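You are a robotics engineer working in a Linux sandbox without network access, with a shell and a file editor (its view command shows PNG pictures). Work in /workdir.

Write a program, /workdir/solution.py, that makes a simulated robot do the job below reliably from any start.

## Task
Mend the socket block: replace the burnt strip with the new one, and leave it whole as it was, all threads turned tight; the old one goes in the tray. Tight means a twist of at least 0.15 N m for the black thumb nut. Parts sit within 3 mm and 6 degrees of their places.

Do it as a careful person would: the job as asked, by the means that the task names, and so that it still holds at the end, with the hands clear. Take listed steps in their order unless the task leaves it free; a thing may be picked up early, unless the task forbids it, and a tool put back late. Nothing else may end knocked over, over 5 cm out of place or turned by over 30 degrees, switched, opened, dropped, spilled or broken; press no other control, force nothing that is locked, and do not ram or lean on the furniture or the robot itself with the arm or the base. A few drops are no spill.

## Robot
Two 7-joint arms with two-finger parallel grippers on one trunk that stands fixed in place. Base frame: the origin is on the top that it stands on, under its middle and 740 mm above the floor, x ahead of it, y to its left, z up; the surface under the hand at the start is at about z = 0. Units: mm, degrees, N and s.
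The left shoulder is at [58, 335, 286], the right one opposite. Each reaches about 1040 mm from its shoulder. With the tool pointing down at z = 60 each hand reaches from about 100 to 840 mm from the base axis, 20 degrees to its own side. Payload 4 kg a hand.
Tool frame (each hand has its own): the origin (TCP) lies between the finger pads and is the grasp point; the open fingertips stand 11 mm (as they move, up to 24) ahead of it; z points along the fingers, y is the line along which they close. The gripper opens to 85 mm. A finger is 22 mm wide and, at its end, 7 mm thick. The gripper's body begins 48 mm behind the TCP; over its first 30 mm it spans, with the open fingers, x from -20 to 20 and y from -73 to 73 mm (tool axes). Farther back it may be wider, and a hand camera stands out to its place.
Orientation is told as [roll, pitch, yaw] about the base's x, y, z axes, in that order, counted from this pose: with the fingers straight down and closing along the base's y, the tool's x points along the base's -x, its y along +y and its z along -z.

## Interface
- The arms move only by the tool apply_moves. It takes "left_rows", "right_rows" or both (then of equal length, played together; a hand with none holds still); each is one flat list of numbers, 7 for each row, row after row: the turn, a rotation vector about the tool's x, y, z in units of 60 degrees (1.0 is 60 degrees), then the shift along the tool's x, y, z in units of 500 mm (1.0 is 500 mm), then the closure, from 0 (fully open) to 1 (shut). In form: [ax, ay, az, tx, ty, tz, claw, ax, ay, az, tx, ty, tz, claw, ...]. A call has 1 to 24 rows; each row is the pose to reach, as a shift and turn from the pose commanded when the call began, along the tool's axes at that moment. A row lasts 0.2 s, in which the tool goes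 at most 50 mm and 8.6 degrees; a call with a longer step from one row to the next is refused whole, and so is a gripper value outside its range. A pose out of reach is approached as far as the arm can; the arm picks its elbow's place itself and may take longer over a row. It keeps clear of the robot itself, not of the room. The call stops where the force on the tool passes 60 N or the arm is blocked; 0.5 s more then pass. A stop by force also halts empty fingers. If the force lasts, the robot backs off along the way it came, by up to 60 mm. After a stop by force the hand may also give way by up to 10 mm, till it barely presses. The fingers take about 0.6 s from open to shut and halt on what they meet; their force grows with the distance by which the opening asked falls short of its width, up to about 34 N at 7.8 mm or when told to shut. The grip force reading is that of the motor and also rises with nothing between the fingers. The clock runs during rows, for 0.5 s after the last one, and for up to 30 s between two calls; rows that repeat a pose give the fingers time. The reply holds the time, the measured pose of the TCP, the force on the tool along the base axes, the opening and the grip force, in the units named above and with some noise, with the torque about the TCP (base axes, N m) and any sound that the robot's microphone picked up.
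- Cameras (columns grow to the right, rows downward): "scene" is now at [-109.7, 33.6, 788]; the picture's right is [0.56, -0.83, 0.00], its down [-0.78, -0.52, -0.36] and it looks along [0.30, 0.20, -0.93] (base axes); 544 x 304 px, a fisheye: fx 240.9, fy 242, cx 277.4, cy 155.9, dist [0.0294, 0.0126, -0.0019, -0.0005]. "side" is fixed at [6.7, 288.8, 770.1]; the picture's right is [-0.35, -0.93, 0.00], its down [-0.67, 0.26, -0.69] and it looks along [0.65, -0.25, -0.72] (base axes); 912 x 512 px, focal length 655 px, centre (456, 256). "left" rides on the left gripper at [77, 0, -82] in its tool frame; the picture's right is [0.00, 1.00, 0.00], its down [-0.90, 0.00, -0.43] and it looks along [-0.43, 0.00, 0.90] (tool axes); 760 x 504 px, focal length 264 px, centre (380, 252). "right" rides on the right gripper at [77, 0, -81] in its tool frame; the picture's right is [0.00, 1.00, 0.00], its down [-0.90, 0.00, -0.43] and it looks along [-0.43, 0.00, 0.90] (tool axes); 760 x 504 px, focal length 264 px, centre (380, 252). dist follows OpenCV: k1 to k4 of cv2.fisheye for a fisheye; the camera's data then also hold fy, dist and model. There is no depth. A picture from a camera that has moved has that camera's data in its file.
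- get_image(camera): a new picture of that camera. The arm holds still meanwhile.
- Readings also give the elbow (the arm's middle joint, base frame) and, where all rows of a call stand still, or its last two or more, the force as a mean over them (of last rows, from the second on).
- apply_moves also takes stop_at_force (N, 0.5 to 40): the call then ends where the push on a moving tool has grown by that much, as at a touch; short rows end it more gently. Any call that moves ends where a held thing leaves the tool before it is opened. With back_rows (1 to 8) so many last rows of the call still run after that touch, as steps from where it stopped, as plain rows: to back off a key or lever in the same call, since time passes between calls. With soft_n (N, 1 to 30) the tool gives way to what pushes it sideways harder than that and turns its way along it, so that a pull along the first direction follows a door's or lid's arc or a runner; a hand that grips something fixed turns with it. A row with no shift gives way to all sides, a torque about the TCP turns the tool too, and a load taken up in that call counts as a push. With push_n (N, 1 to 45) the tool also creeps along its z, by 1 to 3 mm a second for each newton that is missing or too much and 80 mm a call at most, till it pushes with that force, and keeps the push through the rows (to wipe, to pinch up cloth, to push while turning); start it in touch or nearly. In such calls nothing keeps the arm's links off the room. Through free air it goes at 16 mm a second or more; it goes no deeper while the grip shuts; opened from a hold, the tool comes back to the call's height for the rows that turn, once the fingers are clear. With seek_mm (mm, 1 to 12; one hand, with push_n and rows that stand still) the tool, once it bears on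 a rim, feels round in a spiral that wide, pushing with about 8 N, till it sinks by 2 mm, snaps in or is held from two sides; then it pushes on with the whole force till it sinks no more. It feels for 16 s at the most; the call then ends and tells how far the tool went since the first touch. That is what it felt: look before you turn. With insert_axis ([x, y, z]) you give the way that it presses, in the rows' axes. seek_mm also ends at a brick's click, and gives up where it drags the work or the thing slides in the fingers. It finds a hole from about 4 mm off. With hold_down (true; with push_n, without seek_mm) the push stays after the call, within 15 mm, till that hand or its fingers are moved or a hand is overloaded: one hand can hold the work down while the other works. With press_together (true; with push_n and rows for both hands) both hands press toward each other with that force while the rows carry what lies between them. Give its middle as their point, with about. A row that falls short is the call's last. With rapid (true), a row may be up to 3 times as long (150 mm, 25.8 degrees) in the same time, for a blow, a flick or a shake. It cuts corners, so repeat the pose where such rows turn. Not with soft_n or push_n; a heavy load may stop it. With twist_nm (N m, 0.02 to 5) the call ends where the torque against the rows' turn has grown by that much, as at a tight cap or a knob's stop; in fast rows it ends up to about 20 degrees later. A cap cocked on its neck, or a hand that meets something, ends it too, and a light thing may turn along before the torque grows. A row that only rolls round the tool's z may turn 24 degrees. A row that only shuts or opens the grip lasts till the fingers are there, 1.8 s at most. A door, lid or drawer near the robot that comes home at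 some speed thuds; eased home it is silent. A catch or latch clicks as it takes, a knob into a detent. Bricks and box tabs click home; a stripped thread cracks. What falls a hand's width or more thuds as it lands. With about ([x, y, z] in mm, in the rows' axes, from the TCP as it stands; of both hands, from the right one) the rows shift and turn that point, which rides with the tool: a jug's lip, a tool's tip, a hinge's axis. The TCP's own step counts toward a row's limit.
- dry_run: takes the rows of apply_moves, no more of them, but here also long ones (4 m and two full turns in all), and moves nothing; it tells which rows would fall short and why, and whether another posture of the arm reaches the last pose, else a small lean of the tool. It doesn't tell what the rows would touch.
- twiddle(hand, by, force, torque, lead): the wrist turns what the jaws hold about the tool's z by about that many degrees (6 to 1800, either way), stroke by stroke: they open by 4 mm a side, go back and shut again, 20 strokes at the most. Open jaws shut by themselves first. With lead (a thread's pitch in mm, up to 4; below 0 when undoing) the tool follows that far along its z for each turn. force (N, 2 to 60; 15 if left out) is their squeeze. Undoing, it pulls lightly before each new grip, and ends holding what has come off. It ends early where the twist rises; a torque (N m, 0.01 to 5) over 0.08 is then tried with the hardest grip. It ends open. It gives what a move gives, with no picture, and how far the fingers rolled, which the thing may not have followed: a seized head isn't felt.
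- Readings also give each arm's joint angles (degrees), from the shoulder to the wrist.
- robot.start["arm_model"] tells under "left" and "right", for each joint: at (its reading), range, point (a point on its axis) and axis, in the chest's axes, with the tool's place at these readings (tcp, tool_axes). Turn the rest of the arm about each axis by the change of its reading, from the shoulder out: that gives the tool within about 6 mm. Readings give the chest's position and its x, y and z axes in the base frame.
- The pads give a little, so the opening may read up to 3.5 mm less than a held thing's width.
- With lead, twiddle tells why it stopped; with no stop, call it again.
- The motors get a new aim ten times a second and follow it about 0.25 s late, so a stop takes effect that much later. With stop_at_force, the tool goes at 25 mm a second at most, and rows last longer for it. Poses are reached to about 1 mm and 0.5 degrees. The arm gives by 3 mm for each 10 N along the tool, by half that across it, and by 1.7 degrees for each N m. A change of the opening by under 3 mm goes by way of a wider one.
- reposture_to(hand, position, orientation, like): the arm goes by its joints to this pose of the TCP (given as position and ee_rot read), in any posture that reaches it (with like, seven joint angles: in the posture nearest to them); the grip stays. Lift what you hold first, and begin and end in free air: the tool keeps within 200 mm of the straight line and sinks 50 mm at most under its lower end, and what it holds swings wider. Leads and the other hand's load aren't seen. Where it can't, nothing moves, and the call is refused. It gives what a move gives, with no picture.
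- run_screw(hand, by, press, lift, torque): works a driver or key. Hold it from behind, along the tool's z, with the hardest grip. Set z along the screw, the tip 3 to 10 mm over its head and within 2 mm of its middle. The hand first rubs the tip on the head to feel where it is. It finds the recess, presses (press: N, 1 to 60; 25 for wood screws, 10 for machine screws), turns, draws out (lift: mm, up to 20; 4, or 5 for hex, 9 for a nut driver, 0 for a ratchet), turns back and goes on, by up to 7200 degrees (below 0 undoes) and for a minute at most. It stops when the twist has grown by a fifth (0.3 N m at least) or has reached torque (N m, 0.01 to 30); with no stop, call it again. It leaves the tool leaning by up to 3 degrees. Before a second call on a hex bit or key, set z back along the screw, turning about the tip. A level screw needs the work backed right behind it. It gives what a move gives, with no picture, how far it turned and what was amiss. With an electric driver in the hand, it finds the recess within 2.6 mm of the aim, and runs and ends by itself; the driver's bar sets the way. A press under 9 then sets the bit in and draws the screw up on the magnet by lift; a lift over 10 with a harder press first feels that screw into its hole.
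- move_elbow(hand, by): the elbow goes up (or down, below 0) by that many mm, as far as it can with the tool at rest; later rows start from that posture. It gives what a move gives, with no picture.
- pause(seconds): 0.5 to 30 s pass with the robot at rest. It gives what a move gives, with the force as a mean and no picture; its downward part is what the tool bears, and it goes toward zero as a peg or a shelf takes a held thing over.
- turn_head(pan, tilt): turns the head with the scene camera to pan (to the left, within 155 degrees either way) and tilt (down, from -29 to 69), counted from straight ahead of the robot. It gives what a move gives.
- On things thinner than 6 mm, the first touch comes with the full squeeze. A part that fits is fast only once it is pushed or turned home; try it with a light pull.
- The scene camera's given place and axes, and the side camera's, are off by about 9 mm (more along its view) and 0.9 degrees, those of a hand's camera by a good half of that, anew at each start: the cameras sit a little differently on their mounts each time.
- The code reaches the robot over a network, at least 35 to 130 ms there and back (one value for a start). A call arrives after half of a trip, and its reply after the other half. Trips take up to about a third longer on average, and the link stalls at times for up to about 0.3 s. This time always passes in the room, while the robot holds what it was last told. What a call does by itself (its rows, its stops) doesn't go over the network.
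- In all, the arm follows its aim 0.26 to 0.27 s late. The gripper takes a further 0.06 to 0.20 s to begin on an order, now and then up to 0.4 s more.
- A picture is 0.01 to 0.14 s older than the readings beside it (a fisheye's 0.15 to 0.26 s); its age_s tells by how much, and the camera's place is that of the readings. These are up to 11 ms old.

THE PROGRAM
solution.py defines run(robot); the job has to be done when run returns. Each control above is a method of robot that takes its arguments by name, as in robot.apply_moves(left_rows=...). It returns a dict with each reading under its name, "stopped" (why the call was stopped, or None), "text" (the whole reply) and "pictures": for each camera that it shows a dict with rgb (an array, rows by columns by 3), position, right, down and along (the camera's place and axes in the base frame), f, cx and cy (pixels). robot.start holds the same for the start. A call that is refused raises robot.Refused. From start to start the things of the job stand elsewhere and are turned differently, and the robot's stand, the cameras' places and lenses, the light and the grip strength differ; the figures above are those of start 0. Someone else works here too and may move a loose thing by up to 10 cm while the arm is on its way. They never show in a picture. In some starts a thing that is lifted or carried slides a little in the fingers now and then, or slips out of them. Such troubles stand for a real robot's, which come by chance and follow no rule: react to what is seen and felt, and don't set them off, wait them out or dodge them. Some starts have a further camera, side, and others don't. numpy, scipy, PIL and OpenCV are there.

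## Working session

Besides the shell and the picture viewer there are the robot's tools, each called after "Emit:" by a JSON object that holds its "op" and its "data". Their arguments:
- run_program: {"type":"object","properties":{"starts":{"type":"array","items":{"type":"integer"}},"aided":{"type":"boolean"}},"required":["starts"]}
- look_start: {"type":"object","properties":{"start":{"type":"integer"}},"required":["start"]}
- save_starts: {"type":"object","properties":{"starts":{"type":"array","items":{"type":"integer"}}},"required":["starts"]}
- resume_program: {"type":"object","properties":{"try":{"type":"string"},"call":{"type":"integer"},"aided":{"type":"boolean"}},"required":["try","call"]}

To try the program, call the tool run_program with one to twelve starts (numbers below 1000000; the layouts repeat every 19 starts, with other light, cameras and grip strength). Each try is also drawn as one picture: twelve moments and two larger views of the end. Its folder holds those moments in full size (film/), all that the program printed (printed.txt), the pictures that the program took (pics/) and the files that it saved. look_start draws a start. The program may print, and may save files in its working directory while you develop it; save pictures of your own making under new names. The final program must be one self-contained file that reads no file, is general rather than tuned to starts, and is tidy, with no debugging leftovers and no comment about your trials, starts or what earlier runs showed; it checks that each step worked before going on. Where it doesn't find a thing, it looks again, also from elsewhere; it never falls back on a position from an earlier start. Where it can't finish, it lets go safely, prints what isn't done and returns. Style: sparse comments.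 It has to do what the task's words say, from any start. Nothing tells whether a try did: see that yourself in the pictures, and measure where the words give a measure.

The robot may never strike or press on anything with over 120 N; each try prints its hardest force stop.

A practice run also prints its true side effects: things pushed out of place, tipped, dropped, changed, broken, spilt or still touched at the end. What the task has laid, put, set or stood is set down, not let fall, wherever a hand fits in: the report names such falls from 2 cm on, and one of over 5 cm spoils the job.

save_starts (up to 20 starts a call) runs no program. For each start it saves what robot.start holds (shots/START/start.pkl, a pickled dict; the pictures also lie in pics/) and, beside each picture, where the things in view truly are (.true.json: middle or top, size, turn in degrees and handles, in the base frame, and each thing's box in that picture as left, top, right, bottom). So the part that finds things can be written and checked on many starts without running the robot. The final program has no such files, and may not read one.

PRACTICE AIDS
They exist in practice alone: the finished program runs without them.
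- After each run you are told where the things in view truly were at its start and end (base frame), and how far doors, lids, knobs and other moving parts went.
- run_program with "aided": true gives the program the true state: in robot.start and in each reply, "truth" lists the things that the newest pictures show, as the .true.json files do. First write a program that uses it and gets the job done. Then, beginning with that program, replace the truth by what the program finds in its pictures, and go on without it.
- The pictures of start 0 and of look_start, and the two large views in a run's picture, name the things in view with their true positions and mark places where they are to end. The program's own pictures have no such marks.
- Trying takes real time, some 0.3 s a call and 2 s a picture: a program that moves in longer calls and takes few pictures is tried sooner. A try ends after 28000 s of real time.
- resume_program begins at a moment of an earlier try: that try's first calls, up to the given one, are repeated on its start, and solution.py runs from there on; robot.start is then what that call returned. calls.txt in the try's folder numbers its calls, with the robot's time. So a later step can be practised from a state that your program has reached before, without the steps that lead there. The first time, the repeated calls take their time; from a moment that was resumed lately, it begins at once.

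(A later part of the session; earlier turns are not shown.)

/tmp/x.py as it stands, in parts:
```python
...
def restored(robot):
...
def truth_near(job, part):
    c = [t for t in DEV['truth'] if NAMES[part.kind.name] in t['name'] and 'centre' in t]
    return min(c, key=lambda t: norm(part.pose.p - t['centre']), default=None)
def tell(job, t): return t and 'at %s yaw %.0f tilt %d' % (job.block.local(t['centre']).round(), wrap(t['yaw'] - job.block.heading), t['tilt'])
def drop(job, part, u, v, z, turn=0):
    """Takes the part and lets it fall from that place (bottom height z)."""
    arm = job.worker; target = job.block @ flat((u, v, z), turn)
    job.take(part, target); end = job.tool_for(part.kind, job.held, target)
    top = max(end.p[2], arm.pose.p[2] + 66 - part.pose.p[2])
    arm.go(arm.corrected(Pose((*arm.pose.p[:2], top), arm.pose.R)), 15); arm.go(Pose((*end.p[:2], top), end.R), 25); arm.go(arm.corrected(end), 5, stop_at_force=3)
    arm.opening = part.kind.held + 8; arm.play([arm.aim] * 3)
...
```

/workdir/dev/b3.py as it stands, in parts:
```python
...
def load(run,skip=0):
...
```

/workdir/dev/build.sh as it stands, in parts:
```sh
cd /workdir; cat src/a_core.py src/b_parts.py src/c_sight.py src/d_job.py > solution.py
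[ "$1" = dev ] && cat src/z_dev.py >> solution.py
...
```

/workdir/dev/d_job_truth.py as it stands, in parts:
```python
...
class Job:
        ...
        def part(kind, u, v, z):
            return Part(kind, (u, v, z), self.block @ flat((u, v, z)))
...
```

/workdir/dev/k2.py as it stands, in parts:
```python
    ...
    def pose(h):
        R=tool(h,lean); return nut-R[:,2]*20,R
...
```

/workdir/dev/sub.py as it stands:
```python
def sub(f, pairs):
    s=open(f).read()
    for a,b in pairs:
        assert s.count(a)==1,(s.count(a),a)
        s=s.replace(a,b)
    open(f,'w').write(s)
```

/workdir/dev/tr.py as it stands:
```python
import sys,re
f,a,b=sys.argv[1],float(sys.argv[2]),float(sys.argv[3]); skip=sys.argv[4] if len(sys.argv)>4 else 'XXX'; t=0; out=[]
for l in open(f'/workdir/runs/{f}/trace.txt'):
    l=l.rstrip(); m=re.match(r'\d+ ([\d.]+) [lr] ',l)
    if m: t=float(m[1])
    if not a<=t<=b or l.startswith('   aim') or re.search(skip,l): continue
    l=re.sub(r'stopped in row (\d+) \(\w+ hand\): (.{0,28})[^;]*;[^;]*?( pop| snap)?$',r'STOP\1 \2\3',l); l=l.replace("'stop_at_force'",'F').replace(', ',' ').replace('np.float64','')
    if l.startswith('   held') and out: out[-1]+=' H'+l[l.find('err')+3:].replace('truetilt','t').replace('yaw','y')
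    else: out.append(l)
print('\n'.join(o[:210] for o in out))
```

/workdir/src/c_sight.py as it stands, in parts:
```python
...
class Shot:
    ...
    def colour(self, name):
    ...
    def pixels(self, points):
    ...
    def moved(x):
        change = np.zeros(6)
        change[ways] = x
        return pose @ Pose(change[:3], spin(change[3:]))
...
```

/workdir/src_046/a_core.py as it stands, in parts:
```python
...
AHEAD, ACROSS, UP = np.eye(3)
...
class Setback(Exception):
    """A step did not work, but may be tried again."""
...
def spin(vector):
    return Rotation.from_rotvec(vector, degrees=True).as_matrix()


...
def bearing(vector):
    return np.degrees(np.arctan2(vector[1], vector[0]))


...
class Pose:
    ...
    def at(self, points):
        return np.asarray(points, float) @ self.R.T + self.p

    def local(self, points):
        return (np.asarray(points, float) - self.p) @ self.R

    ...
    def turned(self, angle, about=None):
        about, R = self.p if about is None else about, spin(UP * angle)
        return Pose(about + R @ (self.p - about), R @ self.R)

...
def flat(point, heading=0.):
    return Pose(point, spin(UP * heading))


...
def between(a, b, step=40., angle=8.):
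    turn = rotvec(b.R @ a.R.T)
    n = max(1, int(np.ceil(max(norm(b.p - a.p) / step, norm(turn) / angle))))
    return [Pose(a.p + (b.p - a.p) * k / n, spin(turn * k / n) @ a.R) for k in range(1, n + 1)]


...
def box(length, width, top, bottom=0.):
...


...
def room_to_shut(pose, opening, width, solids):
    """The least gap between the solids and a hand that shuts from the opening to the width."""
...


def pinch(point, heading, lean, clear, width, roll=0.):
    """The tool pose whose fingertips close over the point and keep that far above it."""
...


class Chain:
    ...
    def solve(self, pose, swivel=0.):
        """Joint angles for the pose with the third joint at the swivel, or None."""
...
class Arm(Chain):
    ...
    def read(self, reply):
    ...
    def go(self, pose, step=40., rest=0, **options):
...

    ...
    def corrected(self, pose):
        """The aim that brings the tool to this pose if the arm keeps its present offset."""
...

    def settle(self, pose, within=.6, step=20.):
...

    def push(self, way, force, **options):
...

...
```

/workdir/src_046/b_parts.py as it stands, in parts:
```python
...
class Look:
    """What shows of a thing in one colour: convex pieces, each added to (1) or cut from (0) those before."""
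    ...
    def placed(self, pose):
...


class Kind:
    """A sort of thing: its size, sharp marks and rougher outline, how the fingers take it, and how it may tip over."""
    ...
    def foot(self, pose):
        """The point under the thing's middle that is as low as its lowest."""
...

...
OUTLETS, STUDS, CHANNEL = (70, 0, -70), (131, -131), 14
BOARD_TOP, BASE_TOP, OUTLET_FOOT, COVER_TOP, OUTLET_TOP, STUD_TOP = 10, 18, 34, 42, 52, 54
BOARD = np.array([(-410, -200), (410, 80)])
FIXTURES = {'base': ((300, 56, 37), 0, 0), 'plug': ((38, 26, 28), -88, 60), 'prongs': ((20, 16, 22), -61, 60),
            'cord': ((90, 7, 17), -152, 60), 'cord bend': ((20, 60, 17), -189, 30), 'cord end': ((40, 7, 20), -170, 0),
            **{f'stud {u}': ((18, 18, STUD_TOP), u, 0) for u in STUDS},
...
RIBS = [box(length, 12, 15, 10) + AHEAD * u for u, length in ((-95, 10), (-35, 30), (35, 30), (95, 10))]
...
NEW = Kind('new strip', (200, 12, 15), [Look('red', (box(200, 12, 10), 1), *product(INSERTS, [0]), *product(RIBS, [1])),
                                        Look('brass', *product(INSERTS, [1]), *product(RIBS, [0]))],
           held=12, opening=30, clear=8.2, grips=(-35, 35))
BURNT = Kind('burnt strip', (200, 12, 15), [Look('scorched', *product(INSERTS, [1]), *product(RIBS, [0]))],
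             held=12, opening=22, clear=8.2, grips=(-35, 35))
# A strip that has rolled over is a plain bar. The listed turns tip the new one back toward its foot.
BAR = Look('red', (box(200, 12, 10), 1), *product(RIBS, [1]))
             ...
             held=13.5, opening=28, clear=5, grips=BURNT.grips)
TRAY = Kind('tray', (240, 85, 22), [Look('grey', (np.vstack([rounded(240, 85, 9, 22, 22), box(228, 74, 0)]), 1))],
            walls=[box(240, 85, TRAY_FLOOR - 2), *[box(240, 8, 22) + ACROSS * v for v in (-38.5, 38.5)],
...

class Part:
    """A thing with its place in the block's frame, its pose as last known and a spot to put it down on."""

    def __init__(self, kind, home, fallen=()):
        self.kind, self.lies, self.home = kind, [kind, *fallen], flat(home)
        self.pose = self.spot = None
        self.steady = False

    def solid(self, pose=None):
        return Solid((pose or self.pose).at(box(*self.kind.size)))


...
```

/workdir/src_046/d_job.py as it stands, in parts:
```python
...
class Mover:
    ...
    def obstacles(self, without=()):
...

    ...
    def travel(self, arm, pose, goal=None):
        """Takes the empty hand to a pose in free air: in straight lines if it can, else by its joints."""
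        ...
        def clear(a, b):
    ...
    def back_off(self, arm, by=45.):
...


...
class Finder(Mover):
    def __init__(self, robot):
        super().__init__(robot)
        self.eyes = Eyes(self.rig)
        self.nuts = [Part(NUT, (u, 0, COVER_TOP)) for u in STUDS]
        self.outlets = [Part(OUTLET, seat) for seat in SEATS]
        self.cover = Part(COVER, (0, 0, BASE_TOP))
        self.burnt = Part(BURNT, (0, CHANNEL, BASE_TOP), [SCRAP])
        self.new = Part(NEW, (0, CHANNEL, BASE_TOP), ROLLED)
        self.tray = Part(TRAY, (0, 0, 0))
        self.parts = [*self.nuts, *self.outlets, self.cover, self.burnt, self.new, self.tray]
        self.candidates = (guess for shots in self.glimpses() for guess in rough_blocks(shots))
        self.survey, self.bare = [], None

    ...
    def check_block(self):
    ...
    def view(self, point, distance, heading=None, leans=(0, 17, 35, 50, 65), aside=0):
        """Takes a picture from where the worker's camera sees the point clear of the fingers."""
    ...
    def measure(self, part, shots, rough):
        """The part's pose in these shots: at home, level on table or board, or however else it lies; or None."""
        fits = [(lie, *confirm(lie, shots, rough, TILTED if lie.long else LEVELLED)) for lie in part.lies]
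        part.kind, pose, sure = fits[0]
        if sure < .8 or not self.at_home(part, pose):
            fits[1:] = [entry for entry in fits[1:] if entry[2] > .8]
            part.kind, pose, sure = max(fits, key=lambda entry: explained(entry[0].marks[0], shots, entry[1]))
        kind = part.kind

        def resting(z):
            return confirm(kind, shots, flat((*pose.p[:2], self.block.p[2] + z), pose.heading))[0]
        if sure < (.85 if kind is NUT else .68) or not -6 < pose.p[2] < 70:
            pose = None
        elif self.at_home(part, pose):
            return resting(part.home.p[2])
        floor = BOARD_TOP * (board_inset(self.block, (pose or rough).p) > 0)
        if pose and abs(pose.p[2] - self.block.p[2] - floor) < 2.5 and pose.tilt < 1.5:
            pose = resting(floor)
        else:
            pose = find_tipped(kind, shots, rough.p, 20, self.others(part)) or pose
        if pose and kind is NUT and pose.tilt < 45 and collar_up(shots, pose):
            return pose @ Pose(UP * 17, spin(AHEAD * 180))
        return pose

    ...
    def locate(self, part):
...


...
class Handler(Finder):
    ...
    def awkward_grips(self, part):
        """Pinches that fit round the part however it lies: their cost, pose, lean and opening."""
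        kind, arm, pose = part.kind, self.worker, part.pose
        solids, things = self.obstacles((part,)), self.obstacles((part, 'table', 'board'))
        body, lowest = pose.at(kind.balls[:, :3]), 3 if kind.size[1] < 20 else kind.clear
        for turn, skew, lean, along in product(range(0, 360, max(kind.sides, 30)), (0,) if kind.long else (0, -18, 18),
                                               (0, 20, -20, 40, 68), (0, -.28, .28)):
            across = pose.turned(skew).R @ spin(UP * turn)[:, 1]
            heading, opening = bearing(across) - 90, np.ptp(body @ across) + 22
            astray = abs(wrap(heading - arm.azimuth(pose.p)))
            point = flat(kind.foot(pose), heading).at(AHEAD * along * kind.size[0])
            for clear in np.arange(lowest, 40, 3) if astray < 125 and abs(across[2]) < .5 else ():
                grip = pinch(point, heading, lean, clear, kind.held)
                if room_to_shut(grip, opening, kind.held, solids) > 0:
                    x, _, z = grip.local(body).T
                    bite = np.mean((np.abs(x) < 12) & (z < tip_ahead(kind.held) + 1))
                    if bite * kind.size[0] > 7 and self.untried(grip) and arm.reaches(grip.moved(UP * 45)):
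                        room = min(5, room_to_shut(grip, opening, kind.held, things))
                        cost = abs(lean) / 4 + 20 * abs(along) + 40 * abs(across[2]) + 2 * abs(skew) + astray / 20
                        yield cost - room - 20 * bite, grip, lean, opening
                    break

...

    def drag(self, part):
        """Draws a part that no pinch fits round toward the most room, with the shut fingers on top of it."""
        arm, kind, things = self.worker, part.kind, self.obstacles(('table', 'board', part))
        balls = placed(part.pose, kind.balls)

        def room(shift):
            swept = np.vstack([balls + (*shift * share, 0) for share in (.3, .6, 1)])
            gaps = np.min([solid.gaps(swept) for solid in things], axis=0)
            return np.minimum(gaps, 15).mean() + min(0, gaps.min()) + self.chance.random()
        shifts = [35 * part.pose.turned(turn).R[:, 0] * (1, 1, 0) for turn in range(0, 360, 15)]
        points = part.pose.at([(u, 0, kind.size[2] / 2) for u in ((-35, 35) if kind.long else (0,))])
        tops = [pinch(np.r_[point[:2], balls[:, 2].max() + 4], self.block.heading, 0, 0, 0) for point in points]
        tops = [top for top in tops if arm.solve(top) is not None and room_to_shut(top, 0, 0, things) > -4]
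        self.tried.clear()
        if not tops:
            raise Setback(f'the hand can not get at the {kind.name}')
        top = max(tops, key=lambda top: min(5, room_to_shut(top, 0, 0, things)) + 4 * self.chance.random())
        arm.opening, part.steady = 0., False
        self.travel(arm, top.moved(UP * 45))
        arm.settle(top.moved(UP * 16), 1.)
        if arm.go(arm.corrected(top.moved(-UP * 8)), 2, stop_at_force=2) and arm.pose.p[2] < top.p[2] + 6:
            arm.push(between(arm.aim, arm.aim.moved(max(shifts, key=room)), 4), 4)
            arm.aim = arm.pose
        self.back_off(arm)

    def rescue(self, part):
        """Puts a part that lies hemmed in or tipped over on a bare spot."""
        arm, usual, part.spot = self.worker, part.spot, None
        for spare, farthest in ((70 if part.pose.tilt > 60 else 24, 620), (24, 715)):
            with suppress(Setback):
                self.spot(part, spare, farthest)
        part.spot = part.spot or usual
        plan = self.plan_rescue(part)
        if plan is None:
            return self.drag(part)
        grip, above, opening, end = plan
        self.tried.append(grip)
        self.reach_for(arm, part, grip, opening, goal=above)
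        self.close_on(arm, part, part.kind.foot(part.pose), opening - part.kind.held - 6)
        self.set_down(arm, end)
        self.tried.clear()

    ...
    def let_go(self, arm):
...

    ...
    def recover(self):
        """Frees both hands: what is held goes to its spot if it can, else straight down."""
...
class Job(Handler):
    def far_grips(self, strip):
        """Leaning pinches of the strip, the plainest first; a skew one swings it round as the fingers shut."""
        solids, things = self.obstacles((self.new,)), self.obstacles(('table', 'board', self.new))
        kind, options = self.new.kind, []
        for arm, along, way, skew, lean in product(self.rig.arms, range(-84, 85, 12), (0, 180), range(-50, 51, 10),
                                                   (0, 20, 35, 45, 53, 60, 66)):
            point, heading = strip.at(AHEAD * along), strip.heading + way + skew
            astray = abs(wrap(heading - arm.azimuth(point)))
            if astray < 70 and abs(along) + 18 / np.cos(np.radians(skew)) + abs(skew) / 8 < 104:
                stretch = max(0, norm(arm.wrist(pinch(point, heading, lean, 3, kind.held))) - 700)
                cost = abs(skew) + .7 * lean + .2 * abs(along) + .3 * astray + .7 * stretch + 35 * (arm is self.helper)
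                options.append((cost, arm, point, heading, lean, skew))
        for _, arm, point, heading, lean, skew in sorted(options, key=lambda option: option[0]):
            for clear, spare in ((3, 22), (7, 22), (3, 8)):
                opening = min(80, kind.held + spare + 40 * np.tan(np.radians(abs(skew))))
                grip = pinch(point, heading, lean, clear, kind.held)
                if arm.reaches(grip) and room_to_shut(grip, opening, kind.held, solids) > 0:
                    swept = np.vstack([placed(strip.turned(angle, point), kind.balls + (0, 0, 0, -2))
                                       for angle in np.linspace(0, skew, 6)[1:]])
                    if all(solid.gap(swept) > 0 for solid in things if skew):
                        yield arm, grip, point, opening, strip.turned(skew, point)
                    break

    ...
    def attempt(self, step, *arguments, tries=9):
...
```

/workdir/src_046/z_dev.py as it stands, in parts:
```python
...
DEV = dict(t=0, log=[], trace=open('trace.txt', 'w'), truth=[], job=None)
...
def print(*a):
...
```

```bash
cd /workdir; python3 - <<'E'
import sys,re; sys.path.insert(0,'dev')
from sub import sub
s=open('src/b_parts.py').read()
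a=s.index("# A strip that has rolled over is a plain bar."); b=s.index("TRAY = Kind(")
s=s[:a]+s[b:]
open('src/b_parts.py','w').write(s)
sub('src/b_parts.py',[
("""FIXTURES = {'base': ((300, 56, 37), 0, 0), 'plug': ((38, 26, 28), -88, 60), 'prongs': ((20, 16, 22), -61, 60),
""","""FIXTURES = {'base': ((300, 56, 16.5), 0, 0), 'walls': ((212, 49, 22), 0, 0), 'posts': ((300, 40, 37), 0, 0),
            'plug': ((38, 26, 28), -88, 60), 'prongs': ((20, 16, 22), -61, 60),
"""),
("""

class Part:
""","""

def rolled_over(strip, colour):
    \"\"\"The other ways in which a strip may lie, each with the turns that tip it back toward its foot.\"\"\"
    bar = Look(colour, (box(200, 12, 10), 1), *product(RIBS, [1]))
    lies = ((90, (200, 15, 12), (0, 7.5, 6), [-62]), (-90, (200, 15, 12), (0, -7.5, 6), [62]),
            (180, strip.size, (0, 0, 15), [-55, 55]))
    return {Kind(strip.name, size, [bar.placed(Pose(shift, spin(AHEAD * roll)))], held=size[1], opening=32, clear=3,
                 grips=strip.grips): turns for roll, size, shift, turns in lies}


ROLLED, SCRAP = rolled_over(NEW, 'red'), rolled_over(BURNT, 'charred')


class Part:
""")])
s=open('src/d_job.py').read()
a=s.index("    def drag(self, part):"); b=s.index("    def rescue(self, part):")
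s=s[:a]+'''    def drag(self, part):
        """Draws a part that no pinch fits round, or one end of it, toward more room with the shut fingers on top."""
        arm, kind, things, options = self.worker, part.kind, self.obstacles(('table', 'board', part)), []
        for along in np.multiply(kind.size[0], (-.42, .42) if kind.long else (0,)):
            balls = placed(part.pose, kind.balls[np.abs(kind.balls[:, 0] - along) < 30])
            top = pinch(np.r_[balls[:, :2].mean(0), balls[:, 2].max() + 4], self.block.heading, 0, 0, 0)
            if arm.solve(top) is not None and room_to_shut(top, 0, 0, things) > -4:
                for shift in 35 * spin(np.outer(np.arange(0, 360, 15) + part.pose.heading, UP))[:, :, 0]:
                    swept = np.vstack([balls + (*shift * share, 0) for share in (.3, .6, 1)])
                    gaps = np.min([solid.gaps(swept) for solid in things], axis=0)
                    options.append((np.minimum(gaps, 20).mean() + min(0, gaps.min()) + self.chance.random(), top, shift))
        self.tried.clear()
        if not options:
            raise Setback(f'the hand can not get at the {kind.name}')
        _, top, shift = max(options, key=lambda option: option[0])
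        arm.opening, part.steady = 0., False
        self.travel(arm, top.moved(UP * 45))
        arm.settle(top.moved(UP * 16), 1.)
        if arm.go(arm.corrected(top.moved(-UP * 20)), 2, stop_at_force=2) and arm.pose.p[2] < top.p[2] + 6:
            arm.push(between(arm.aim, arm.aim.moved(shift), 4), 4)
            arm.aim = arm.pose
        self.back_off(arm)

'''+s[b:]
open('src/d_job.py','w').write(s)
sub('src/d_job.py',[
("Part(BURNT, (0, CHANNEL, BASE_TOP), [SCRAP])","Part(BURNT, (0, CHANNEL, BASE_TOP), SCRAP)"),
("if pose and abs(pose.p[2] - self.block.p[2] - floor) < 2.5 and pose.tilt < 1.5:","if pose and pose.p[2] - self.block.p[2] - floor < 2.5 and pose.tilt < 2:"),
("""        body, lowest = pose.at(kind.balls[:, :3]), 3 if kind.size[1] < 20 else kind.clear
        for turn, skew, lean, along in product(range(0, 360, max(kind.sides, 30)), (0,) if kind.long else (0, -18, 18),
                                               (0, 20, -20, 40, 68), (0, -.28, .28)):
            across = pose.turned(skew).R @ spin(UP * turn)[:, 1]
            heading, opening = bearing(across) - 90, np.ptp(body @ across) + 22
""","""        body, thin = pose.at(kind.balls[:, :3]), kind.size[1] < 20
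        holds = [(along, 22, 3 if thin else kind.clear) for along in (0, -.28, .28)]
        # Close beside the base, a strip can only be nipped by its upper edge.
        holds += [(along, 15, NEW.clear) for along in (-.45, -.18, .18, .45) if thin]
        skews, turns = (0,) if kind.long else (0, -18, 18), range(0, 360, max(kind.sides, 30))
        for turn, skew, lean, (along, spare, lowest) in product(turns, skews, (0, 20, -20, 40, 68), holds):
            across = pose.turned(skew).R @ spin(UP * turn)[:, 1]
            heading, opening = bearing(across) - 90, np.ptp(body @ across) + spare
"""),
("yield cost - room - 20 * bite, grip, lean, opening","yield cost - room - spare - 20 * bite, grip, lean, opening"),
("part.kind.foot(part.pose), opening - part.kind.held - 6)","part.kind.foot(part.pose), max(4, opening - part.kind.held - 6))"),
("for clear, spare in ((3, 22), (7, 22), (3, 8)):","for clear, spare in ((3, 22), (7, 22), (3, 8), (NEW.clear, 7)):"),
])
E
grep -n "BAR\b\|SCRAP\|'base'" src/*.py; cat > dev/x_b1.py <<'E'
def run(robot):
    job = restored(robot); part = job.burnt; part.steady = False
    try: job.attempt(job.discard_strip, tries=6)
    except Stuck: print('   STUCK', tell(job, truth_near(job, part)))
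E
bash dev/mk.sh 047_start156 9 dev/x_b1.py; awk 'length>120{print FILENAME": "FNR}' src/[a-d]_*.py
```

```text
src/b_parts.py:61:FIXTURES = {'base': ((300, 56, 16.5), 0, 0), 'walls': ((212, 49, 22), 0, 0), 'posts': ((300, 40, 37), 0, 0),
src/b_parts.py:111:ROLLED, SCRAP = rolled_over(NEW, 'red'), rolled_over(BURNT, 'charred')
src/d_job.py:126:        self.burnt = Part(BURNT, (0, CHANNEL, BASE_TOP), SCRAP)
call 356
2063 solution.py
src/c_truth.py: 4
src/c_truth.py: 14
src/d_job.py: 496
```

Emit:
{"op": "resume_program", "data": {"try": "046_start156", "call": 394, "aided": true}}

```text
start 156: the program ran to its end; ended at 805 s after 108 calls; force stops 0; side effects: none; picture: runs/050_start156/film.png
truly, at the start (base frame, mm): new strip middle [872.0, 43.0, 18.0], turned -78.0 degrees; orange block cover middle [655.0, 70.0, 30.0], turned 180.0 degrees; white outlet middle [725.0, 70.0, 43.0], turned 180.0 degrees; white outlet middle [655.0, 70.0, 43.0], turned 180.0 degrees; white outlet middle [585.0, 70.0, 43.0], turned 180.0 degrees; black thumb nut middle [786.0, 70.0, 49.0], turned -180.0 degrees; black thumb nut middle [524.0, 70.0, 49.0], turned -180.0 degrees; tray top [372.0, -68.0, 14.0], turned 0.0 degrees; socket block leaflet middle [567.0, -285.0, 133.0], turned -175.0 degrees; tray middle [372.0, -68.0, 21.0], turned -180.0 degrees; grey socket block base middle [630.0, 92.0, 32.0], turned 180.0 degrees; plywood repair board middle [655.0, 10.0, 8.0], turned -180.0 degrees
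truly, at the end (base frame, mm): blue contact strip middle [656.0, 56.0, 26.0], turned -180.0 degrees; new strip middle [696.0, -41.0, 18.0], turned -30.0 degrees; orange block cover middle [656.0, 290.0, 12.0], turned -180.0 degrees; white outlet middle [727.0, 199.0, 9.0], turned 180.0 degrees; white outlet middle [658.0, 200.0, 9.0], turned 180.0 degrees; white outlet middle [587.0, 200.0, 9.0], turned -180.0 degrees; black thumb nut middle [784.0, 189.0, 8.0], turned -127.0 degrees; black thumb nut middle [524.0, 190.0, 8.0], turned -83.0 degrees; burnt strip middle [374.0, -68.0, 20.0], turned 180.0 degrees; tray top [372.0, -69.0, 14.0], turned 0.0 degrees; tray middle [372.0, -69.0, 21.0], turned -180.0 degrees; socket block leaflet middle [567.0, -285.0, 133.0], turned -175.0 degrees; plywood repair board middle [655.0, 10.0, 8.0], turned -180.0 degrees; grey socket block base middle [631.0, 92.0, 32.0], turned -180.0 degrees
691 Setback: the burnt strip lay awkwardly.
734 Setback: the burnt strip lay awkwardly.
```

```bash
cd /workdir; python3 dev/tr.py 050_start156 660 900 'aim|held|picture|view|confirm|block \[|located tray|settle' | cut -c1-200 | head -60
```

```text
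1 664.4 r share_work<restored  p[394.5 -288.6 475.8] w19.8 g0 f[0.02 -0.09 -0.08] tq[-0.04 -0.01 0.0]
2 665.2 r travel<rest<share_work  p[388.9 -288.3 483.3] w19.8 g0 f[-0.4 -0.3 1.3] tq[0.03 0.0 -0.04]
## 665 ==== discard_strip  cpu 0
## 677   study burnt strip True [-17.9  40.4  10. ] 0.20 tilt 0.0 err [-1.9  0.1  0.2] yaw -0.7 truetilt 90
## 677   located burnt strip [-17.9  40.4  10. ] 0.20 tilt 0.0 err [-1.9  0.1  0.2] yaw -0.7 truetilt 90
15 682.6 l travel<drag<rescue  p[711.1 111.3 91.4] w0.2 g25 f[0.2 0.4 0.1] tq[-0.05 0.01 0.0]
18 687.2 l drag<rescue<take {F: 2} p[713.9 110.3 45.8] w0.2 g25 f[0.1 -0.6 0.1] tq[0.03 -0.01 0.0] STOP11 the force on the tool change
19 689.6 l drag<rescue<take {'push_n': 4} p[713.4 146.1 41.1] w0.2 g25 f[0.0 0.8 -0.6] tq[-0.03 0.01 0.01]
20 690.8 l back_off<drag<rescue  p[713.1 146.4 85.6] w0.2 g25 f[-0.5 0.0 -1.0] tq[0.0 0.01 0.03]
## 691 Setback: the burnt strip lay awkwardly.
21 692.3 l grip<recover  p[713.3 146.3 85.6] w10.0 g0 f[-0.33 -0.08 0.04] tq[-0.01 -0.01 -0.01]
22 693.5 l back_off<recover  p[713.1 145.5 131.3] w10.0 g0 f[-0.5 0.2 0.7] tq[0.01 -0.03 0.0]
23 694.2 r travel<rest<recover  p[389.1 -288.6 483.3] w19.8 g0 f[0.5 0.0 0.3] tq[0.01 -0.01 0.01]
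## 710   study burnt strip True [-16.3  44.5  10. ] 4.70 tilt 0.0 err [-1.6  0.1  0.2] yaw -0.2 truetilt 90
## 710   located burnt strip [-16.3  44.5  10. ] 4.70 tilt 0.0 err [-1.6  0.1  0.2] yaw -0.2 truetilt 90
## 710   rescue tilt 0 grip [19.6 47.4 42.2] head 5 lean 0 open 22 end [ 36.  290.   32.2] head 0 lean 0 left 0 cpu 13
37 715.7 l travel<reach_for<rescue  p[675.1 118.7 87.4] w21.6 g0 f[0.3 0.4 -0.2] tq[0.0 0.0 -0.01]
42 720.2 l descend<reach_for<rescue {F: 8} p[674.4 118.1 41.8] w21.6 g0 f[-0.1 1.0 -0.5] tq[0.02 0.02 0.02]
43 721.2 l grip<close_on<rescue  p[674.3 118.1 43.0] w15.1 g31 f[0.26 -0.03 0.03] tq[-0.03 0.0 0.02]
44 723.1 l comes_free<carry<set_down  p[674.7 118.0 47.4] w14.8 g30 f[-0.15 -0.37 -0.43] tq[0.02 -0.02 0.02]
45 724.3 l carry<set_down<rescue  p[674.4 118.2 69.0] w14.8 g31 f[-0.5 0.4 -0.3] tq[0.01 0.02 0.0]
46 726.8 l carry<set_down<rescue  p[687.9 335.7 68.0] w14.8 g30 f[-0.4 -0.6 -0.7] tq[-0.01 -0.02 -0.01]
47 727.6 l carry<set_down<rescue  p[689.4 340.5 59.3] w14.8 g31 f[-0.1 -1.0 0.2] tq[0.02 0.02 -0.02]
48 728.4 l carry<set_down<rescue  p[689.8 343.9 59.1] w14.8 g31 f[-1.1 0.0 0.3] tq[0.02 0.0 -0.02]
49 729.4 l carry<set_down<rescue  p[689.4 348.6 41.7] w14.8 g30 f[0.3 -0.6 0.6] tq[-0.01 -0.04 0.03]
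50 730.1 l carry<set_down<rescue  p[689.6 359.2 41.8] w14.8 g31 f[-0.3 -0.5 -0.7] tq[0.03 -0.02 -0.01]
51 732.1 l touch_down<set_down<rescue {F: 3} p[690.9 360.8 33.8] w14.8 g31 f[0.3 0.4 0.6] tq[0.02 0.0 0.0] STOP7 the force on the tool change
## 732   touch 1.39
52 733.1 l grip<let_go<set_down  p[690.9 360.8 33.6] w32.2 g0 f[0.05 0.23 0.49] tq[-0.02 0.02 0.01]
53 734.3 l back_off<let_go<set_down  p[690.3 359.7 78.9] w32.2 g0 f[0.4 -0.7 -0.4] tq[0.0 0.01 -0.01]
## 734 Setback: the burnt strip lay awkwardly.
54 735.3 l grip<recover  p[689.6 359.8 79.0] w42.6 g0 f[0.37 -0.02 -0.13] tq[0.03 0.02 0.03]
55 736.5 l back_off<recover  p[691.5 360.9 125.0] w42.6 g0 f[-0.2 -0.2 0.5] tq[-0.03 -0.02 0.0]
56 737.4 r travel<rest<recover  p[389.0 -288.5 483.2] w19.8 g0 f[0.3 0.1 0.0] tq[0.01 -0.02 -0.02]
## 755   study burnt strip True [  0.5 290.2   0. ] 0.00 tilt 0.0 err [-1.7 -0.3  0.2] yaw 0.1 truetilt 90
## 755   located burnt strip [  0.5 290.2   0. ] 0.00 tilt 0.0 err [-1.7 -0.3  0.2] yaw 0.1 truetilt 90
70 760.0 l travel<reach_for<take  p[620.6 358.5 71.2] w31.6 g0 f[-0.1 0.0 -0.5] tq[0.0 0.0 0.0]
75 764.9 l descend<reach_for<take {F: 8} p[619.9 362.4 27.8] w31.6 g0 f[0.4 -0.5 0.1] tq[0.01 0.02 0.01]
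76 765.7 l descend<reach_for<take  p[619.8 360.0 26.5] w31.6 g0 f[-0.2 0.4 0.7] tq[-0.01 0.02 -0.03]
77 766.9 l grip<close_on<take  p[619.8 360.2 27.5] w14.7 g32 f[0.05 -0.12 0.03] tq[0.02 -0.02 0.02]
78 768.9 l comes_free<carry<set_down  p[620.3 360.0 31.6] w14.7 g31 f[-0.29 -0.14 -0.77] tq[0.0 0.01 0.05]
79 769.7 l carry<set_down<discard_strip  p[619.6 359.9 36.7] w14.7 g30 f[0.4 0.1 -0.2] tq[0.05 0.0 0.01]
80 772.7 l carry<set_down<discard_strip  p[335.2 359.3 36.8] w14.7 g30 f[0.2 0.7 0.5] tq[0.02 0.01 -0.05]
81 774.9 l carry<set_down<discard_strip  p[335.0 175.5 36.7] w14.7 g31 f[0.1 0.4 -1.3] tq[-0.01 0.02 -0.01]
82 775.7 l carry<set_down<discard_strip  p[336.2 170.5 46.1] w14.7 g31 f[-0.3 0.4 -0.4] tq[0.03 -0.02 0.01]
83 776.5 l carry<set_down<discard_strip  p[335.3 150.6 44.2] w14.7 g31 f[-0.9 -0.5 -0.4] tq[0.02 -0.02 0.02]
84 777.3 l carry<set_down<discard_strip  p[335.4 146.9 54.3] w14.7 g31 f[0.4 -0.2 0.6] tq[-0.01 0.03 0.04]
85 779.0 l carry<set_down<discard_strip  p[337.5 -0.7 54.9] w14.7 g31 f[0.4 -0.4 0.1] tq[0.0 0.04 -0.01]
86 779.8 l carry<set_down<discard_strip  p[336.6 -3.9 63.4] w14.7 g31 f[-0.8 -0.7 -1.0] tq[-0.01 0.04 -0.04]
87 780.8 l carry<set_down<discard_strip  p[336.6 -8.4 72.4] w14.7 g31 f[0.3 -0.4 -0.1] tq[-0.03 0.02 -0.03]
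88 781.8 l carry<set_down<discard_strip  p[337.1 -49.0 70.7] w14.7 g31 f[-0.4 0.3 -1.0] tq[0.01 0.01 0.01]
89 782.7 l carry<set_down<discard_strip  p[337.3 -53.2 63.0] w14.7 g31 f[-0.3 -0.2 -0.6] tq[-0.03 0.02 -0.02]
90 783.5 l carry<set_down<discard_strip  p[337.2 -58.2 63.2] w14.7 g30 f[-0.7 0.6 -0.5] tq[0.03 0.01 0.04]
91 784.3 l carry<set_down<discard_strip  p[336.1 -61.5 54.4] w14.7 g31 f[0.1 0.9 -0.5] tq[-0.03 -0.01 0.0]
92 785.1 l carry<set_down<discard_strip  p[335.9 -69.6 53.9] w14.7 g31 f[0.1 0.1 -0.8] tq[0.0 0.02 -0.01]
93 787.6 l touch_down<set_down<discard_strip {F: 3} p[337.4 -67.6 41.6] w14.7 g31 f[-0.4 -0.5 0.2] tq[0.02 -0.01 -0.02] STOP10 the force on the tool change
## 788   touch 0.10
94 788.8 l grip<let_go<set_down  p[337.4 -67.6 41.5] w32.0 g0 f[0.04 -0.16 0.12] tq[0.01 0.01 -0.01]
95 790.0 l back_off<let_go<set_down  p[337.1 -67.9 87.3] w32.0 g0 f[-0.1 -0.8 -1.8] tq[0.01 0.01 0.03]
## 799   study burnt strip True [-281.7 -137.9   10. ] -0.10 tilt 0.0 err [-0.5  0.3 -3.8] yaw -0.0 truetilt 90
```

```bash
cd /workdir; python3 - <<'E'
import sys; sys.path.insert(0,'dev')
from sub import sub
sub('src/d_job.py',[("""                    options.append((np.minimum(gaps, 20).mean() + min(0, gaps.min()) + self.chance.random(), top, shift))
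""","""                    room = np.minimum(gaps, 20).mean() + min(0, gaps.min())
                    options.append((room + self.chance.random(), top, shift))
""")])
E
cat > dev/x_b5.py <<'E'
def run(robot):
    job = restored(robot); part = job.burnt
    for u, v, z, turn in DROPS:
        try:
            job.check_block(); job.locate(part); drop(job, part, u, v, z, turn); job.let_go(job.worker); part.pose = flat(part.pose.p * (1, 1, 0) + UP * 10, part.pose.heading)
        except Setback as e:
            print('cannot drop', e); job.recover(); continue
        job.recover(); job.view(part.pose.p, 240, job.block.heading)
        print('DROPPED', u, v, z, tell(job, truth_near(job, part)), 'pic', len(DEV['log']) - 1)
        try: job.attempt(job.discard_strip, tries=7)
        except Stuck: print('   STUCK', tell(job, truth_near(job, part))); return
        print('   done', tell(job, truth_near(job, part)))
DROPS = [(-10, 24, 46, 0), (-25, 36, 46, 0), (0, 2, 46, 2), (-30, -26, 46, 0), (-60, 30, 60, 3), (-100, -8, 62, 0), (-283, -99, 36, 0), (-200, -45, 36, 0), (-283, 14, 36, 0)]
E
bash dev/mk.sh 047_start156 9 dev/x_b5.py
```

```text
call 356
2073 solution.py
```

Emit:
{"op": "resume_program", "data": {"try": "047_start156", "call": 356, "aided": true}}

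```text
start 156: the program ran to its end; ended at 1390 s after 592 calls; force stops 0; side effects: none; picture: runs/051_start156/film.png
truly, at the start (base frame, mm): new strip middle [872.0, 43.0, 18.0], turned -78.0 degrees; orange block cover middle [655.0, 70.0, 30.0], turned 180.0 degrees; white outlet middle [725.0, 70.0, 43.0], turned 180.0 degrees; white outlet middle [655.0, 70.0, 43.0], turned 180.0 degrees; white outlet middle [585.0, 70.0, 43.0], turned 180.0 degrees; black thumb nut middle [786.0, 70.0, 49.0], turned -180.0 degrees; black thumb nut middle [524.0, 70.0, 49.0], turned -180.0 degrees; tray top [372.0, -68.0, 14.0], turned 0.0 degrees; socket block leaflet middle [567.0, -285.0, 133.0], turned -175.0 degrees; tray middle [372.0, -68.0, 21.0], turned -180.0 degrees; grey socket block base middle [630.0, 92.0, 32.0], turned 180.0 degrees; plywood repair board middle [655.0, 10.0, 8.0], turned -180.0 degrees
truly, at the end (base frame, mm): blue contact strip middle [656.0, 55.0, 26.0], turned -180.0 degrees; new strip middle [695.0, -41.0, 18.0], turned -30.0 degrees; orange block cover middle [655.0, 291.0, 12.0], turned -180.0 degrees; white outlet middle [727.0, 200.0, 9.0], turned 180.0 degrees; white outlet middle [657.0, 201.0, 9.0], turned 180.0 degrees; white outlet middle [586.0, 200.0, 9.0], turned -180.0 degrees; black thumb nut middle [783.0, 190.0, 8.0], turned -126.0 degrees; black thumb nut middle [524.0, 190.0, 8.0], turned -82.0 degrees; burnt strip middle [655.0, 85.0, 27.0], turned -180.0 degrees; tray top [372.0, -68.0, 14.0], turned 0.0 degrees; grey socket block base middle [630.0, 92.0, 32.0], turned -180.0 degrees; plywood repair board middle [655.0, 10.0, 8.0], turned -180.0 degrees; socket block leaflet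 middle [567.0, -285.0, 133.0], turned -175.0 degrees
633 DROPPED -10 24 46 at [-10.  40.  16.] yaw -179 tilt 90 pic 3
660 Setback: the burnt strip lay awkwardly.
703 Setback: the burnt strip lay awkwardly.
735 Setback: the burnt strip is no longer where it was.
808    done at [-282. -138.   20.] yaw 180 tilt 90
835 DROPPED -25 36 46 at [-26.  37.  16.] yaw 180 tilt 90 pic 31
863 Setback: the burnt strip lay awkwardly.
894 Setback: the burnt strip lay awkwardly.
919 Setback: the burnt strip is no longer where it was.
962 Setback: the burnt strip lay awkwardly.
999 Setback: the fingers did not close on the burnt strip.
1069    done at [-281. -139.   20.] yaw 180 tilt 90
1099 DROPPED 0 2 46 at [ 1. 14. 27.] yaw 180 tilt 153 pic 68
1123 Setback: the fingers met something on their way down.
1172 Setback: the burnt strip is no longer where it was.
1204 Setback: the fingers did not close on the burnt strip.
1250 Setback: the fingers did not close on the burnt strip.
1300 Setback: the fingers met something on their way down.
1333 Setback: the fingers met something on their way down.
1386 Setback: the burnt strip is no longer where it was.
1390    STUCK at [ 1. 14. 27.] yaw 180 tilt 153
```

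```bash
cd /workdir; python3 dev/tr.py 051_start156 700 1390 'aim|held|picture|view|block \[|located|settle|carry|recover|travel|back_off|confirm .*(find|measure|locate|search)' | cut -c1-190 | head -70
```

```text
76 700.8 l touch_down<set_down<rescue {F: 3} p[709.7 360.7 32.6] w14.8 g31 f[-0.8 0.4 -0.8] tq[0.01 -0.08 0.01] STOP7 the force on the tool change
## 701   touch -0.61
77 701.8 l grip<let_go<set_down  p[708.7 361.1 32.5] w31.9 g0 f[0.07 -0.03 0.02] tq[0.03 0.01 0.0]
## 703 Setback: the burnt strip lay awkwardly.
## 728   study burnt strip True [  0.1 232.4  16.6] 0.70 tilt 0.6 err [ -1.4 -58.2  18.4] yaw 0.8 truetilt 90
   confirm burnt strip ['confirmed' 'reach_for' 'take'] ways[0 1 5] moved [ 1.7 -0.8  0. ] sure 0.73
## 735 Setback: the burnt strip is no longer where it was.
## 759   study burnt strip True [ -0.6 290.6   0. ] -0.10 tilt 0.0 err [-2.   0.1  0.2] yaw 0.0 truetilt 90
   confirm burnt strip ['confirmed' 'reach_for' 'take'] ways[0 1 5] moved [ 0.8 -0.2  0. ] sure 0.96
128 768.7 l descend<reach_for<take {F: 8} p[618.9 360.8 28.7] w31.7 g0 f[-0.6 -0.3 0.0] tq[0.02 -0.03 0.0]
129 769.5 l descend<reach_for<take  p[617.7 361.2 27.3] w31.7 g0 f[0.0 0.0 -0.2] tq[-0.01 -0.01 0.0]
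130 770.6 l grip<close_on<take  p[617.6 361.1 27.1] w15.0 g31 f[0.26 0.0 -0.06] tq[0.01 0.01 0.03]
147 790.1 l touch_down<set_down<discard_strip {F: 3} p[335.8 -69.3 51.2] w14.6 g31 f[0.2 -0.5 -0.5] tq[0.03 -0.02 0.01]
148 792.4 l touch_down<set_down<discard_strip {F: 3} p[336.0 -68.0 40.9] w14.6 g31 f[0.3 0.2 0.3] tq[0.0 -0.03 0.04] STOP8 the force on the tool change
## 792   touch -0.20
149 793.6 l grip<let_go<set_down  p[336.0 -68.0 40.8] w32.1 g0 f[0.15 -0.53 0.04] tq[0.02 -0.03 -0.01]
## 803   study burnt strip True [-282.5 -137.7   10. ] -0.20 tilt 0.0 err [-0.8  0.2 -3.8] yaw -0.1 truetilt 90
## 808    done at [-282. -138.   20.] yaw 180 tilt 90
   confirm burnt strip ['confirmed' 'reach_for' 'take'] ways[0 1 5] moved [-1.9 -0.6  0. ] sure 0.95
171 820.2 l descend<reach_for<take {F: 8} p[333.6 -68.9 39.0] w32.9 g0 f[1.1 -0.3 1.5] tq[-0.02 -0.03 0.0]
172 821.4 l grip<close_on<take  p[333.4 -69.0 40.1] w15.5 g31 f[0.07 0.37 2.35] tq[-0.01 -0.04 -0.01]
173 822.8 l drop  p[333.6 -69.0 94.7] w15.5 g31 f[0.5 -0.3 -0.6] tq[0.04 -0.01 0.0]
174 825.9 l drop  p[590.9 105.1 94.2] w15.0 g31 f[0.2 -0.1 0.2] tq[0.03 0.02 0.0]
175 827.3 l drop {F: 3} p[590.0 107.3 75.5] w15.0 g30 f[0.5 -0.3 -0.9] tq[-0.03 0.03 0.01]
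176 828.7 l drop  p[590.1 107.3 75.8] w22.8 g0 f[-0.02 0.19 0.1] tq[-0.02 -0.02 0.0]
177 829.7 l grip<let_go  p[590.1 107.3 75.8] w32.9 g0 f[-0.06 -0.47 0.28] tq[0.02 0.01 0.05]
## 835 DROPPED -25 36 46 at [-26.  37.  16.] yaw 180 tilt 90 pic 31
## 835 ==== discard_strip  cpu 29
## 850   study burnt strip True [-27.7  36.2  10. ] -0.10 tilt 0.0 err [-1.4 -0.3  0.2] yaw 0.0 truetilt 90
199 859.4 l drag<rescue<take {F: 2} p[704.2 106.7 45.9] w0.2 g25 f[0.4 -0.8 0.6] tq[-0.01 0.0 -0.02] STOP11 the force on the tool change
200 861.8 l drag<rescue<take {'push_n': 4} p[703.3 142.0 41.0] w0.2 g24 f[-0.3 -0.2 -0.3] tq[0.0 -0.01 0.0]
## 863 Setback: the burnt strip lay awkwardly.
## 881   study burnt strip True [-28.   33.9   2.6] 2.60 tilt 4.8 err [-3.3 -9.3 -5.7] yaw -1.4 truetilt 90
221 890.4 l drag<rescue<take {F: 2} p[702.4 107.1 45.3] w0.0 g23 f[-0.4 0.6 -0.4] tq[0.01 -0.01 0.04] STOP13 the force on the tool change
222 892.8 l drag<rescue<take {'push_n': 4} p[699.9 142.6 42.3] w0.0 g22 f[0.3 -0.5 0.2] tq[-0.06 -0.01 0.01]
## 894 Setback: the burnt strip lay awkwardly.
## 911   study burnt strip True [-29.9  40.3  10.7] 3.00 tilt 5.8 err [-5.3 -2.7  0.8] yaw -0.9 truetilt 90
## 911   rescue tilt 6 grip [59.4 45.1 42.1] head 3 lean 0 open 22 end [ 92.1 290.1  22.2] head 0 lean -6 left 0 cpu 42
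   confirm burnt strip ['confirmed' 'reach_for' 'rescue'] ways[0 1 5] moved [6.6 2.  0.7] sure 0.82
## 919 Setback: the burnt strip is no longer where it was.
## 938   study burnt strip True [-26.7  43.5  10. ] 4.20 tilt 0.0 err [-1.3  0.3  0.2] yaw 0.3 truetilt 90
## 938   rescue tilt 0 grip [ 9.2 46.2 42.2] head 4 lean 0 open 22 end [ 36.  290.   32.2] head 0 lean 0 left 0 cpu 49
   confirm burnt strip ['confirmed' 'reach_for' 'rescue'] ways[0 1 5] moved [-0.1 -0.1  0. ] sure 0.95
265 947.1 l descend<reach_for<rescue {F: 8} p[663.7 117.7 42.1] w21.8 g0 f[-0.9 0.3 -0.4] tq[-0.02 0.0 0.02]
266 948.1 l grip<close_on<rescue  p[664.0 116.8 42.6] w15.4 g31 f[0.42 -0.9 -0.02] tq[-0.07 0.07 -0.01]
274 959.3 l touch_down<set_down<rescue {F: 3} p[690.5 361.2 32.7] w14.8 g31 f[-0.5 0.1 1.0] tq[-0.01 0.12 0.01] STOP7 the force on the tool change
## 959   touch 0.29
275 960.3 l grip<let_go<set_down  p[691.1 361.2 32.5] w31.8 g0 f[0.07 -0.21 0.04] tq[-0.01 -0.03 -0.01]
## 962 Setback: the burnt strip lay awkwardly.
## 986   study burnt strip True [  0.2 232.2  16.3] 0.90 tilt 0.2 err [ -1.9 -57.9  18. ] yaw 0.9 truetilt 90
## 986   rescue tilt 0 grip [  0.1 232.2  51.9] head 1 lean 0 open 26 end [ -0. 290.  36.] head 0 lean 0 left 0 cpu 57
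   confirm burnt strip ['confirmed' 'reach_for' 'rescue'] ways[0 1 5] moved [1.  2.5 0. ] sure 0.88
301 997.6 l descend<reach_for<rescue {F: 8} p[654.0 302.2 53.6] w26.5 g0 f[-0.3 -0.6 0.7] tq[0.0 -0.01 0.02]
302 998.4 l descend<reach_for<rescue  p[654.1 304.6 52.3] w26.5 g0 f[0.1 -0.3 -0.4] tq[-0.01 0.03 0.02]
303 999.4 l grip<close_on<rescue  p[654.0 304.5 52.2] w0.2 g25 f[0.16 -0.03 -0.11] tq[-0.01 0.02 0.0]
## 999 Setback: the fingers did not close on the burnt strip.
## 1022   study burnt strip True [  0.5 290.7   0. ] 0.20 tilt 0.0 err [-1.4  0.8  0.2] yaw 0.3 truetilt 90
   confirm burnt strip ['confirmed' 'reach_for' 'take'] ways[0 1 5] moved [ 0.8 -0.4  0. ] sure 0.96
327 1031.0 l descend<reach_for<take {F: 8} p[619.7 361.8 27.0] w32.4 g0 f[-0.4 -0.4 -0.1] tq[0.0 0.01 0.03]
328 1032.0 l grip<close_on<take  p[619.8 361.8 27.8] w15.1 g31 f[-0.03 -0.03 0.16] tq[0.04 0.02 0.0]
345 1053.2 l touch_down<set_down<discard_strip {F: 3} p[337.1 -68.4 41.6] w14.8 g31 f[0.8 0.7 0.1] tq[0.01 -0.01 0.0] STOP8 the force on the tool change
## 1053   touch -0.20
346 1054.2 l grip<let_go<set_down  p[337.1 -68.4 41.5] w31.8 g0 f[-0.17 0.36 0.3] tq[-0.01 -0.02 -0.04]
## 1064   study burnt strip True [-281.5 -139.5   12.9] -0.30 tilt 0.1 err [-0.3 -0.5 -0.9] yaw -0.3 truetilt 90
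## 1069    done at [-281. -139.   20.] yaw 180 tilt 90
   confirm burnt strip ['confirmed' 'reach_for' 'take'] ways[0 1 5] moved [-2.9  0.1 -0. ] sure 0.94
369 1082.8 l descend<reach_for<take {F: 8} p[338.2 -68.8 41.0] w32.3 g0 f[-0.6 -0.2 0.8] tq[0.0 -0.01 -0.01]
370 1083.6 l descend<reach_for<take  p[338.1 -68.6 40.5] w32.3 g0 f[0.2 0.3 -0.2] tq[0.0 -0.05 0.02]
371 1084.8 l grip<close_on<take  p[338.2 -68.7 41.0] w14.9 g31 f[0.26 -0.09 0.16] tq[0.0 -0.02 -0.03]
372 1086.2 l drop  p[338.2 -69.0 93.0] w14.9 g31 f[-0.6 0.5 -1.2] tq[-0.05 0.03 -0.02]
```

```bash
cd /workdir; python3 dev/tr.py 051_start156 1099 1390 'aim|held|picture|view|block \[|located|settle|carry|recover|travel|back_off|confirm' | cut -c1-170 | head -40; cat > dev/b6.py <<'E'
from b3 import *
S=load('051_start156')
idx=[i for i,s in enumerate(S) if 'study' in s.log['tag']]
print([(i,s.log['n']) for i,s in enumerate(S) if 'study' in s.log['tag']])
rows=[]
for i in map(int,sys.argv[1:]):
    s=S[i]; B=flat(*s.log['block']); t=[t for t in s.log['truth'] if 'burnt' in t['name']][0]; c=B.local(t['centre'])
    px=s.pixels(B.at([(c[0]+a,c[1]+b,20) for a in (-125,125) for b in ((-45,35) if c[1]<200 else (-110,25))]))
    (x0,y0),(x1,y1)=px.min(0).astype(int).clip(0),px.max(0).astype(int)
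    ims=[np.clip(s.rgb/1.3,0,1)**.6]+[np.dstack([m]*3) for m in (s.colour('charred'),s.colour('scorched'))]
    rows.append(np.hstack([cv2.resize(np.float32(m[y0:y1,x0:x1]),(200,600)) for m in ims]))
if rows: Image.fromarray(np.uint8(np.hstack(rows)*255)).save('/tmp/m.png')
E
cd dev; python3 b6.py
```

```text
## 1114   study burnt strip True [-0.5 11.7 20.7] -0.20 tilt 1.7 err [-1.8 -2.4  1.5] yaw -0.2 truetilt 153
400 1122.8 l descend<reach_for<take {F: 8} p[618.5 81.2 56.2] w31.4 g0 f[0.3 0.9 0.8] tq[0.0 -0.05 0.02] STOP4 the force on the tool change
## 1123 Setback: the fingers met something on their way down.
## 1145   study burnt strip False [-0.5 11.7 20.7] -0.20 tilt 1.7
## 1165   study burnt strip True [ -0.6 210.   15.9] 177.90 tilt 0.8 err [ -1.5 195.6  -3.4] yaw -2.1 truetilt 153
## 1165   rescue tilt 1 grip [ -0.7 210.   50.5] head -2 lean 0 open 26 end [ -0. 290.  36.] head 0 lean 0 left 1 cpu 94
## 1172 Setback: the burnt strip is no longer where it was.
## 1193   study burnt strip True [ -0.8 206.9  16. ] 179.40 tilt 0.8 err [ -1.7 192.7  -3.2] yaw -0.6 truetilt 153
## 1193   rescue tilt 1 grip [-56.9 207.5  50.7] head -1 lean 0 open 26 end [-56. 290.  36.] head 0 lean 0 left 1 cpu 101
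457 1203.1 l descend<reach_for<rescue {F: 8} p[597.0 278.8 51.0] w25.5 g0 f[-1.4 0.2 -0.2] tq[-0.02 0.0 0.0]
458 1204.3 l grip<close_on<rescue  p[597.0 278.8 50.9] w0.3 g25 f[0.19 0.32 0.05] tq[0.02 0.0 -0.01]
## 1204 Setback: the fingers did not close on the burnt strip.
## 1226   study burnt strip False [ -0.7 207.1  16. ] 179.40 tilt 0.8
## 1239   study burnt strip True [ -0.3 207.2  16.4] -0.30 tilt 0.0 err [ -1.1 192.9  -2.9] yaw -0.2 truetilt 153
## 1239   rescue tilt 0 grip [ 55.7 207.   52.3] head -0 lean 0 open 26 end [ 56. 290.  36.] head -0 lean 0 left 0 cpu 112
492 1248.2 l descend<reach_for<rescue {F: 8} p[709.8 276.8 53.3] w25.7 g0 f[-0.2 0.8 -0.2] tq[0.0 0.0 0.0]
493 1249.0 l descend<reach_for<rescue  p[710.2 277.7 52.4] w25.7 g0 f[0.6 -0.1 -0.6] tq[0.0 -0.01 -0.01]
494 1250.1 l grip<close_on<rescue  p[710.4 277.6 52.1] w0.4 g25 f[0.02 0.05 0.09] tq[-0.02 -0.03 -0.01]
## 1250 Setback: the fingers did not close on the burnt strip.
## 1274   study burnt strip False [ -0.5 207.3  16.4] -0.30 tilt 0.0
## 1289   study burnt strip True [-0.5 12.4 19.1] -0.00 tilt 0.7 err [-1.2 -2.  -0.2] yaw -0.0 truetilt 153
528 1299.9 l descend<reach_for<take {F: 8} p[619.6 83.9 55.4] w31.9 g0 f[1.3 0.0 0.0] tq[0.03 0.01 -0.01] STOP4 the force on the tool change
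## 1300 Setback: the fingers met something on their way down.
## 1322   study burnt strip True [-0.2 11.8 19.3] 0.10 tilt 0.3 err [-0.9 -2.4  0. ] yaw 0.1 truetilt 153
550 1333.1 l descend<reach_for<take {F: 8} p[620.4 82.6 56.0] w31.7 g0 f[-0.1 1.0 0.9] tq[0.0 0.03 -0.01] STOP4 the force on the tool change
## 1333 Setback: the fingers met something on their way down.
## 1355   study burnt strip False [-0.2 11.8 19.3] 0.10 tilt 0.3
## 1377   study burnt strip True [ -0.5 209.3  16.3] 178.90 tilt 1.3 err [ -1.5 195.   -3. ] yaw -1.0 truetilt 153
## 1386 Setback: the burnt strip is no longer where it was.
## 1390    STUCK at [ 1. 14. 27.] yaw 180 tilt 153
[(6, 37), (7, 40), (10, 58), (11, 61), (15, 91), (16, 94), (17, 97), (21, 116), (22, 119), (23, 122), (25, 154), (26, 157), (34, 192), (35, 195), (38, 214), (39, 217), (42, 236), (43, 239), (47, 257), (48, 260), (52, 289), (53, 292), (54, 295), (58, 316), (59, 319), (60, 322), (62, 351), (63, 354), (71, 391), (72, 394), (76, 413), (77, 416), (78, 419), (80, 425), (81, 428), (82, 431), (86, 448), (87, 451), (91, 471), (92, 474), (93, 477), (95, 483), (96, 486), (100, 507), (101, 510), (102, 513), (104, 519), (105, 522), (109, 541), (110, 544), (114, 563), (115, 566), (116, 569), (118, 575), (119, 578), (120, 581)]
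```

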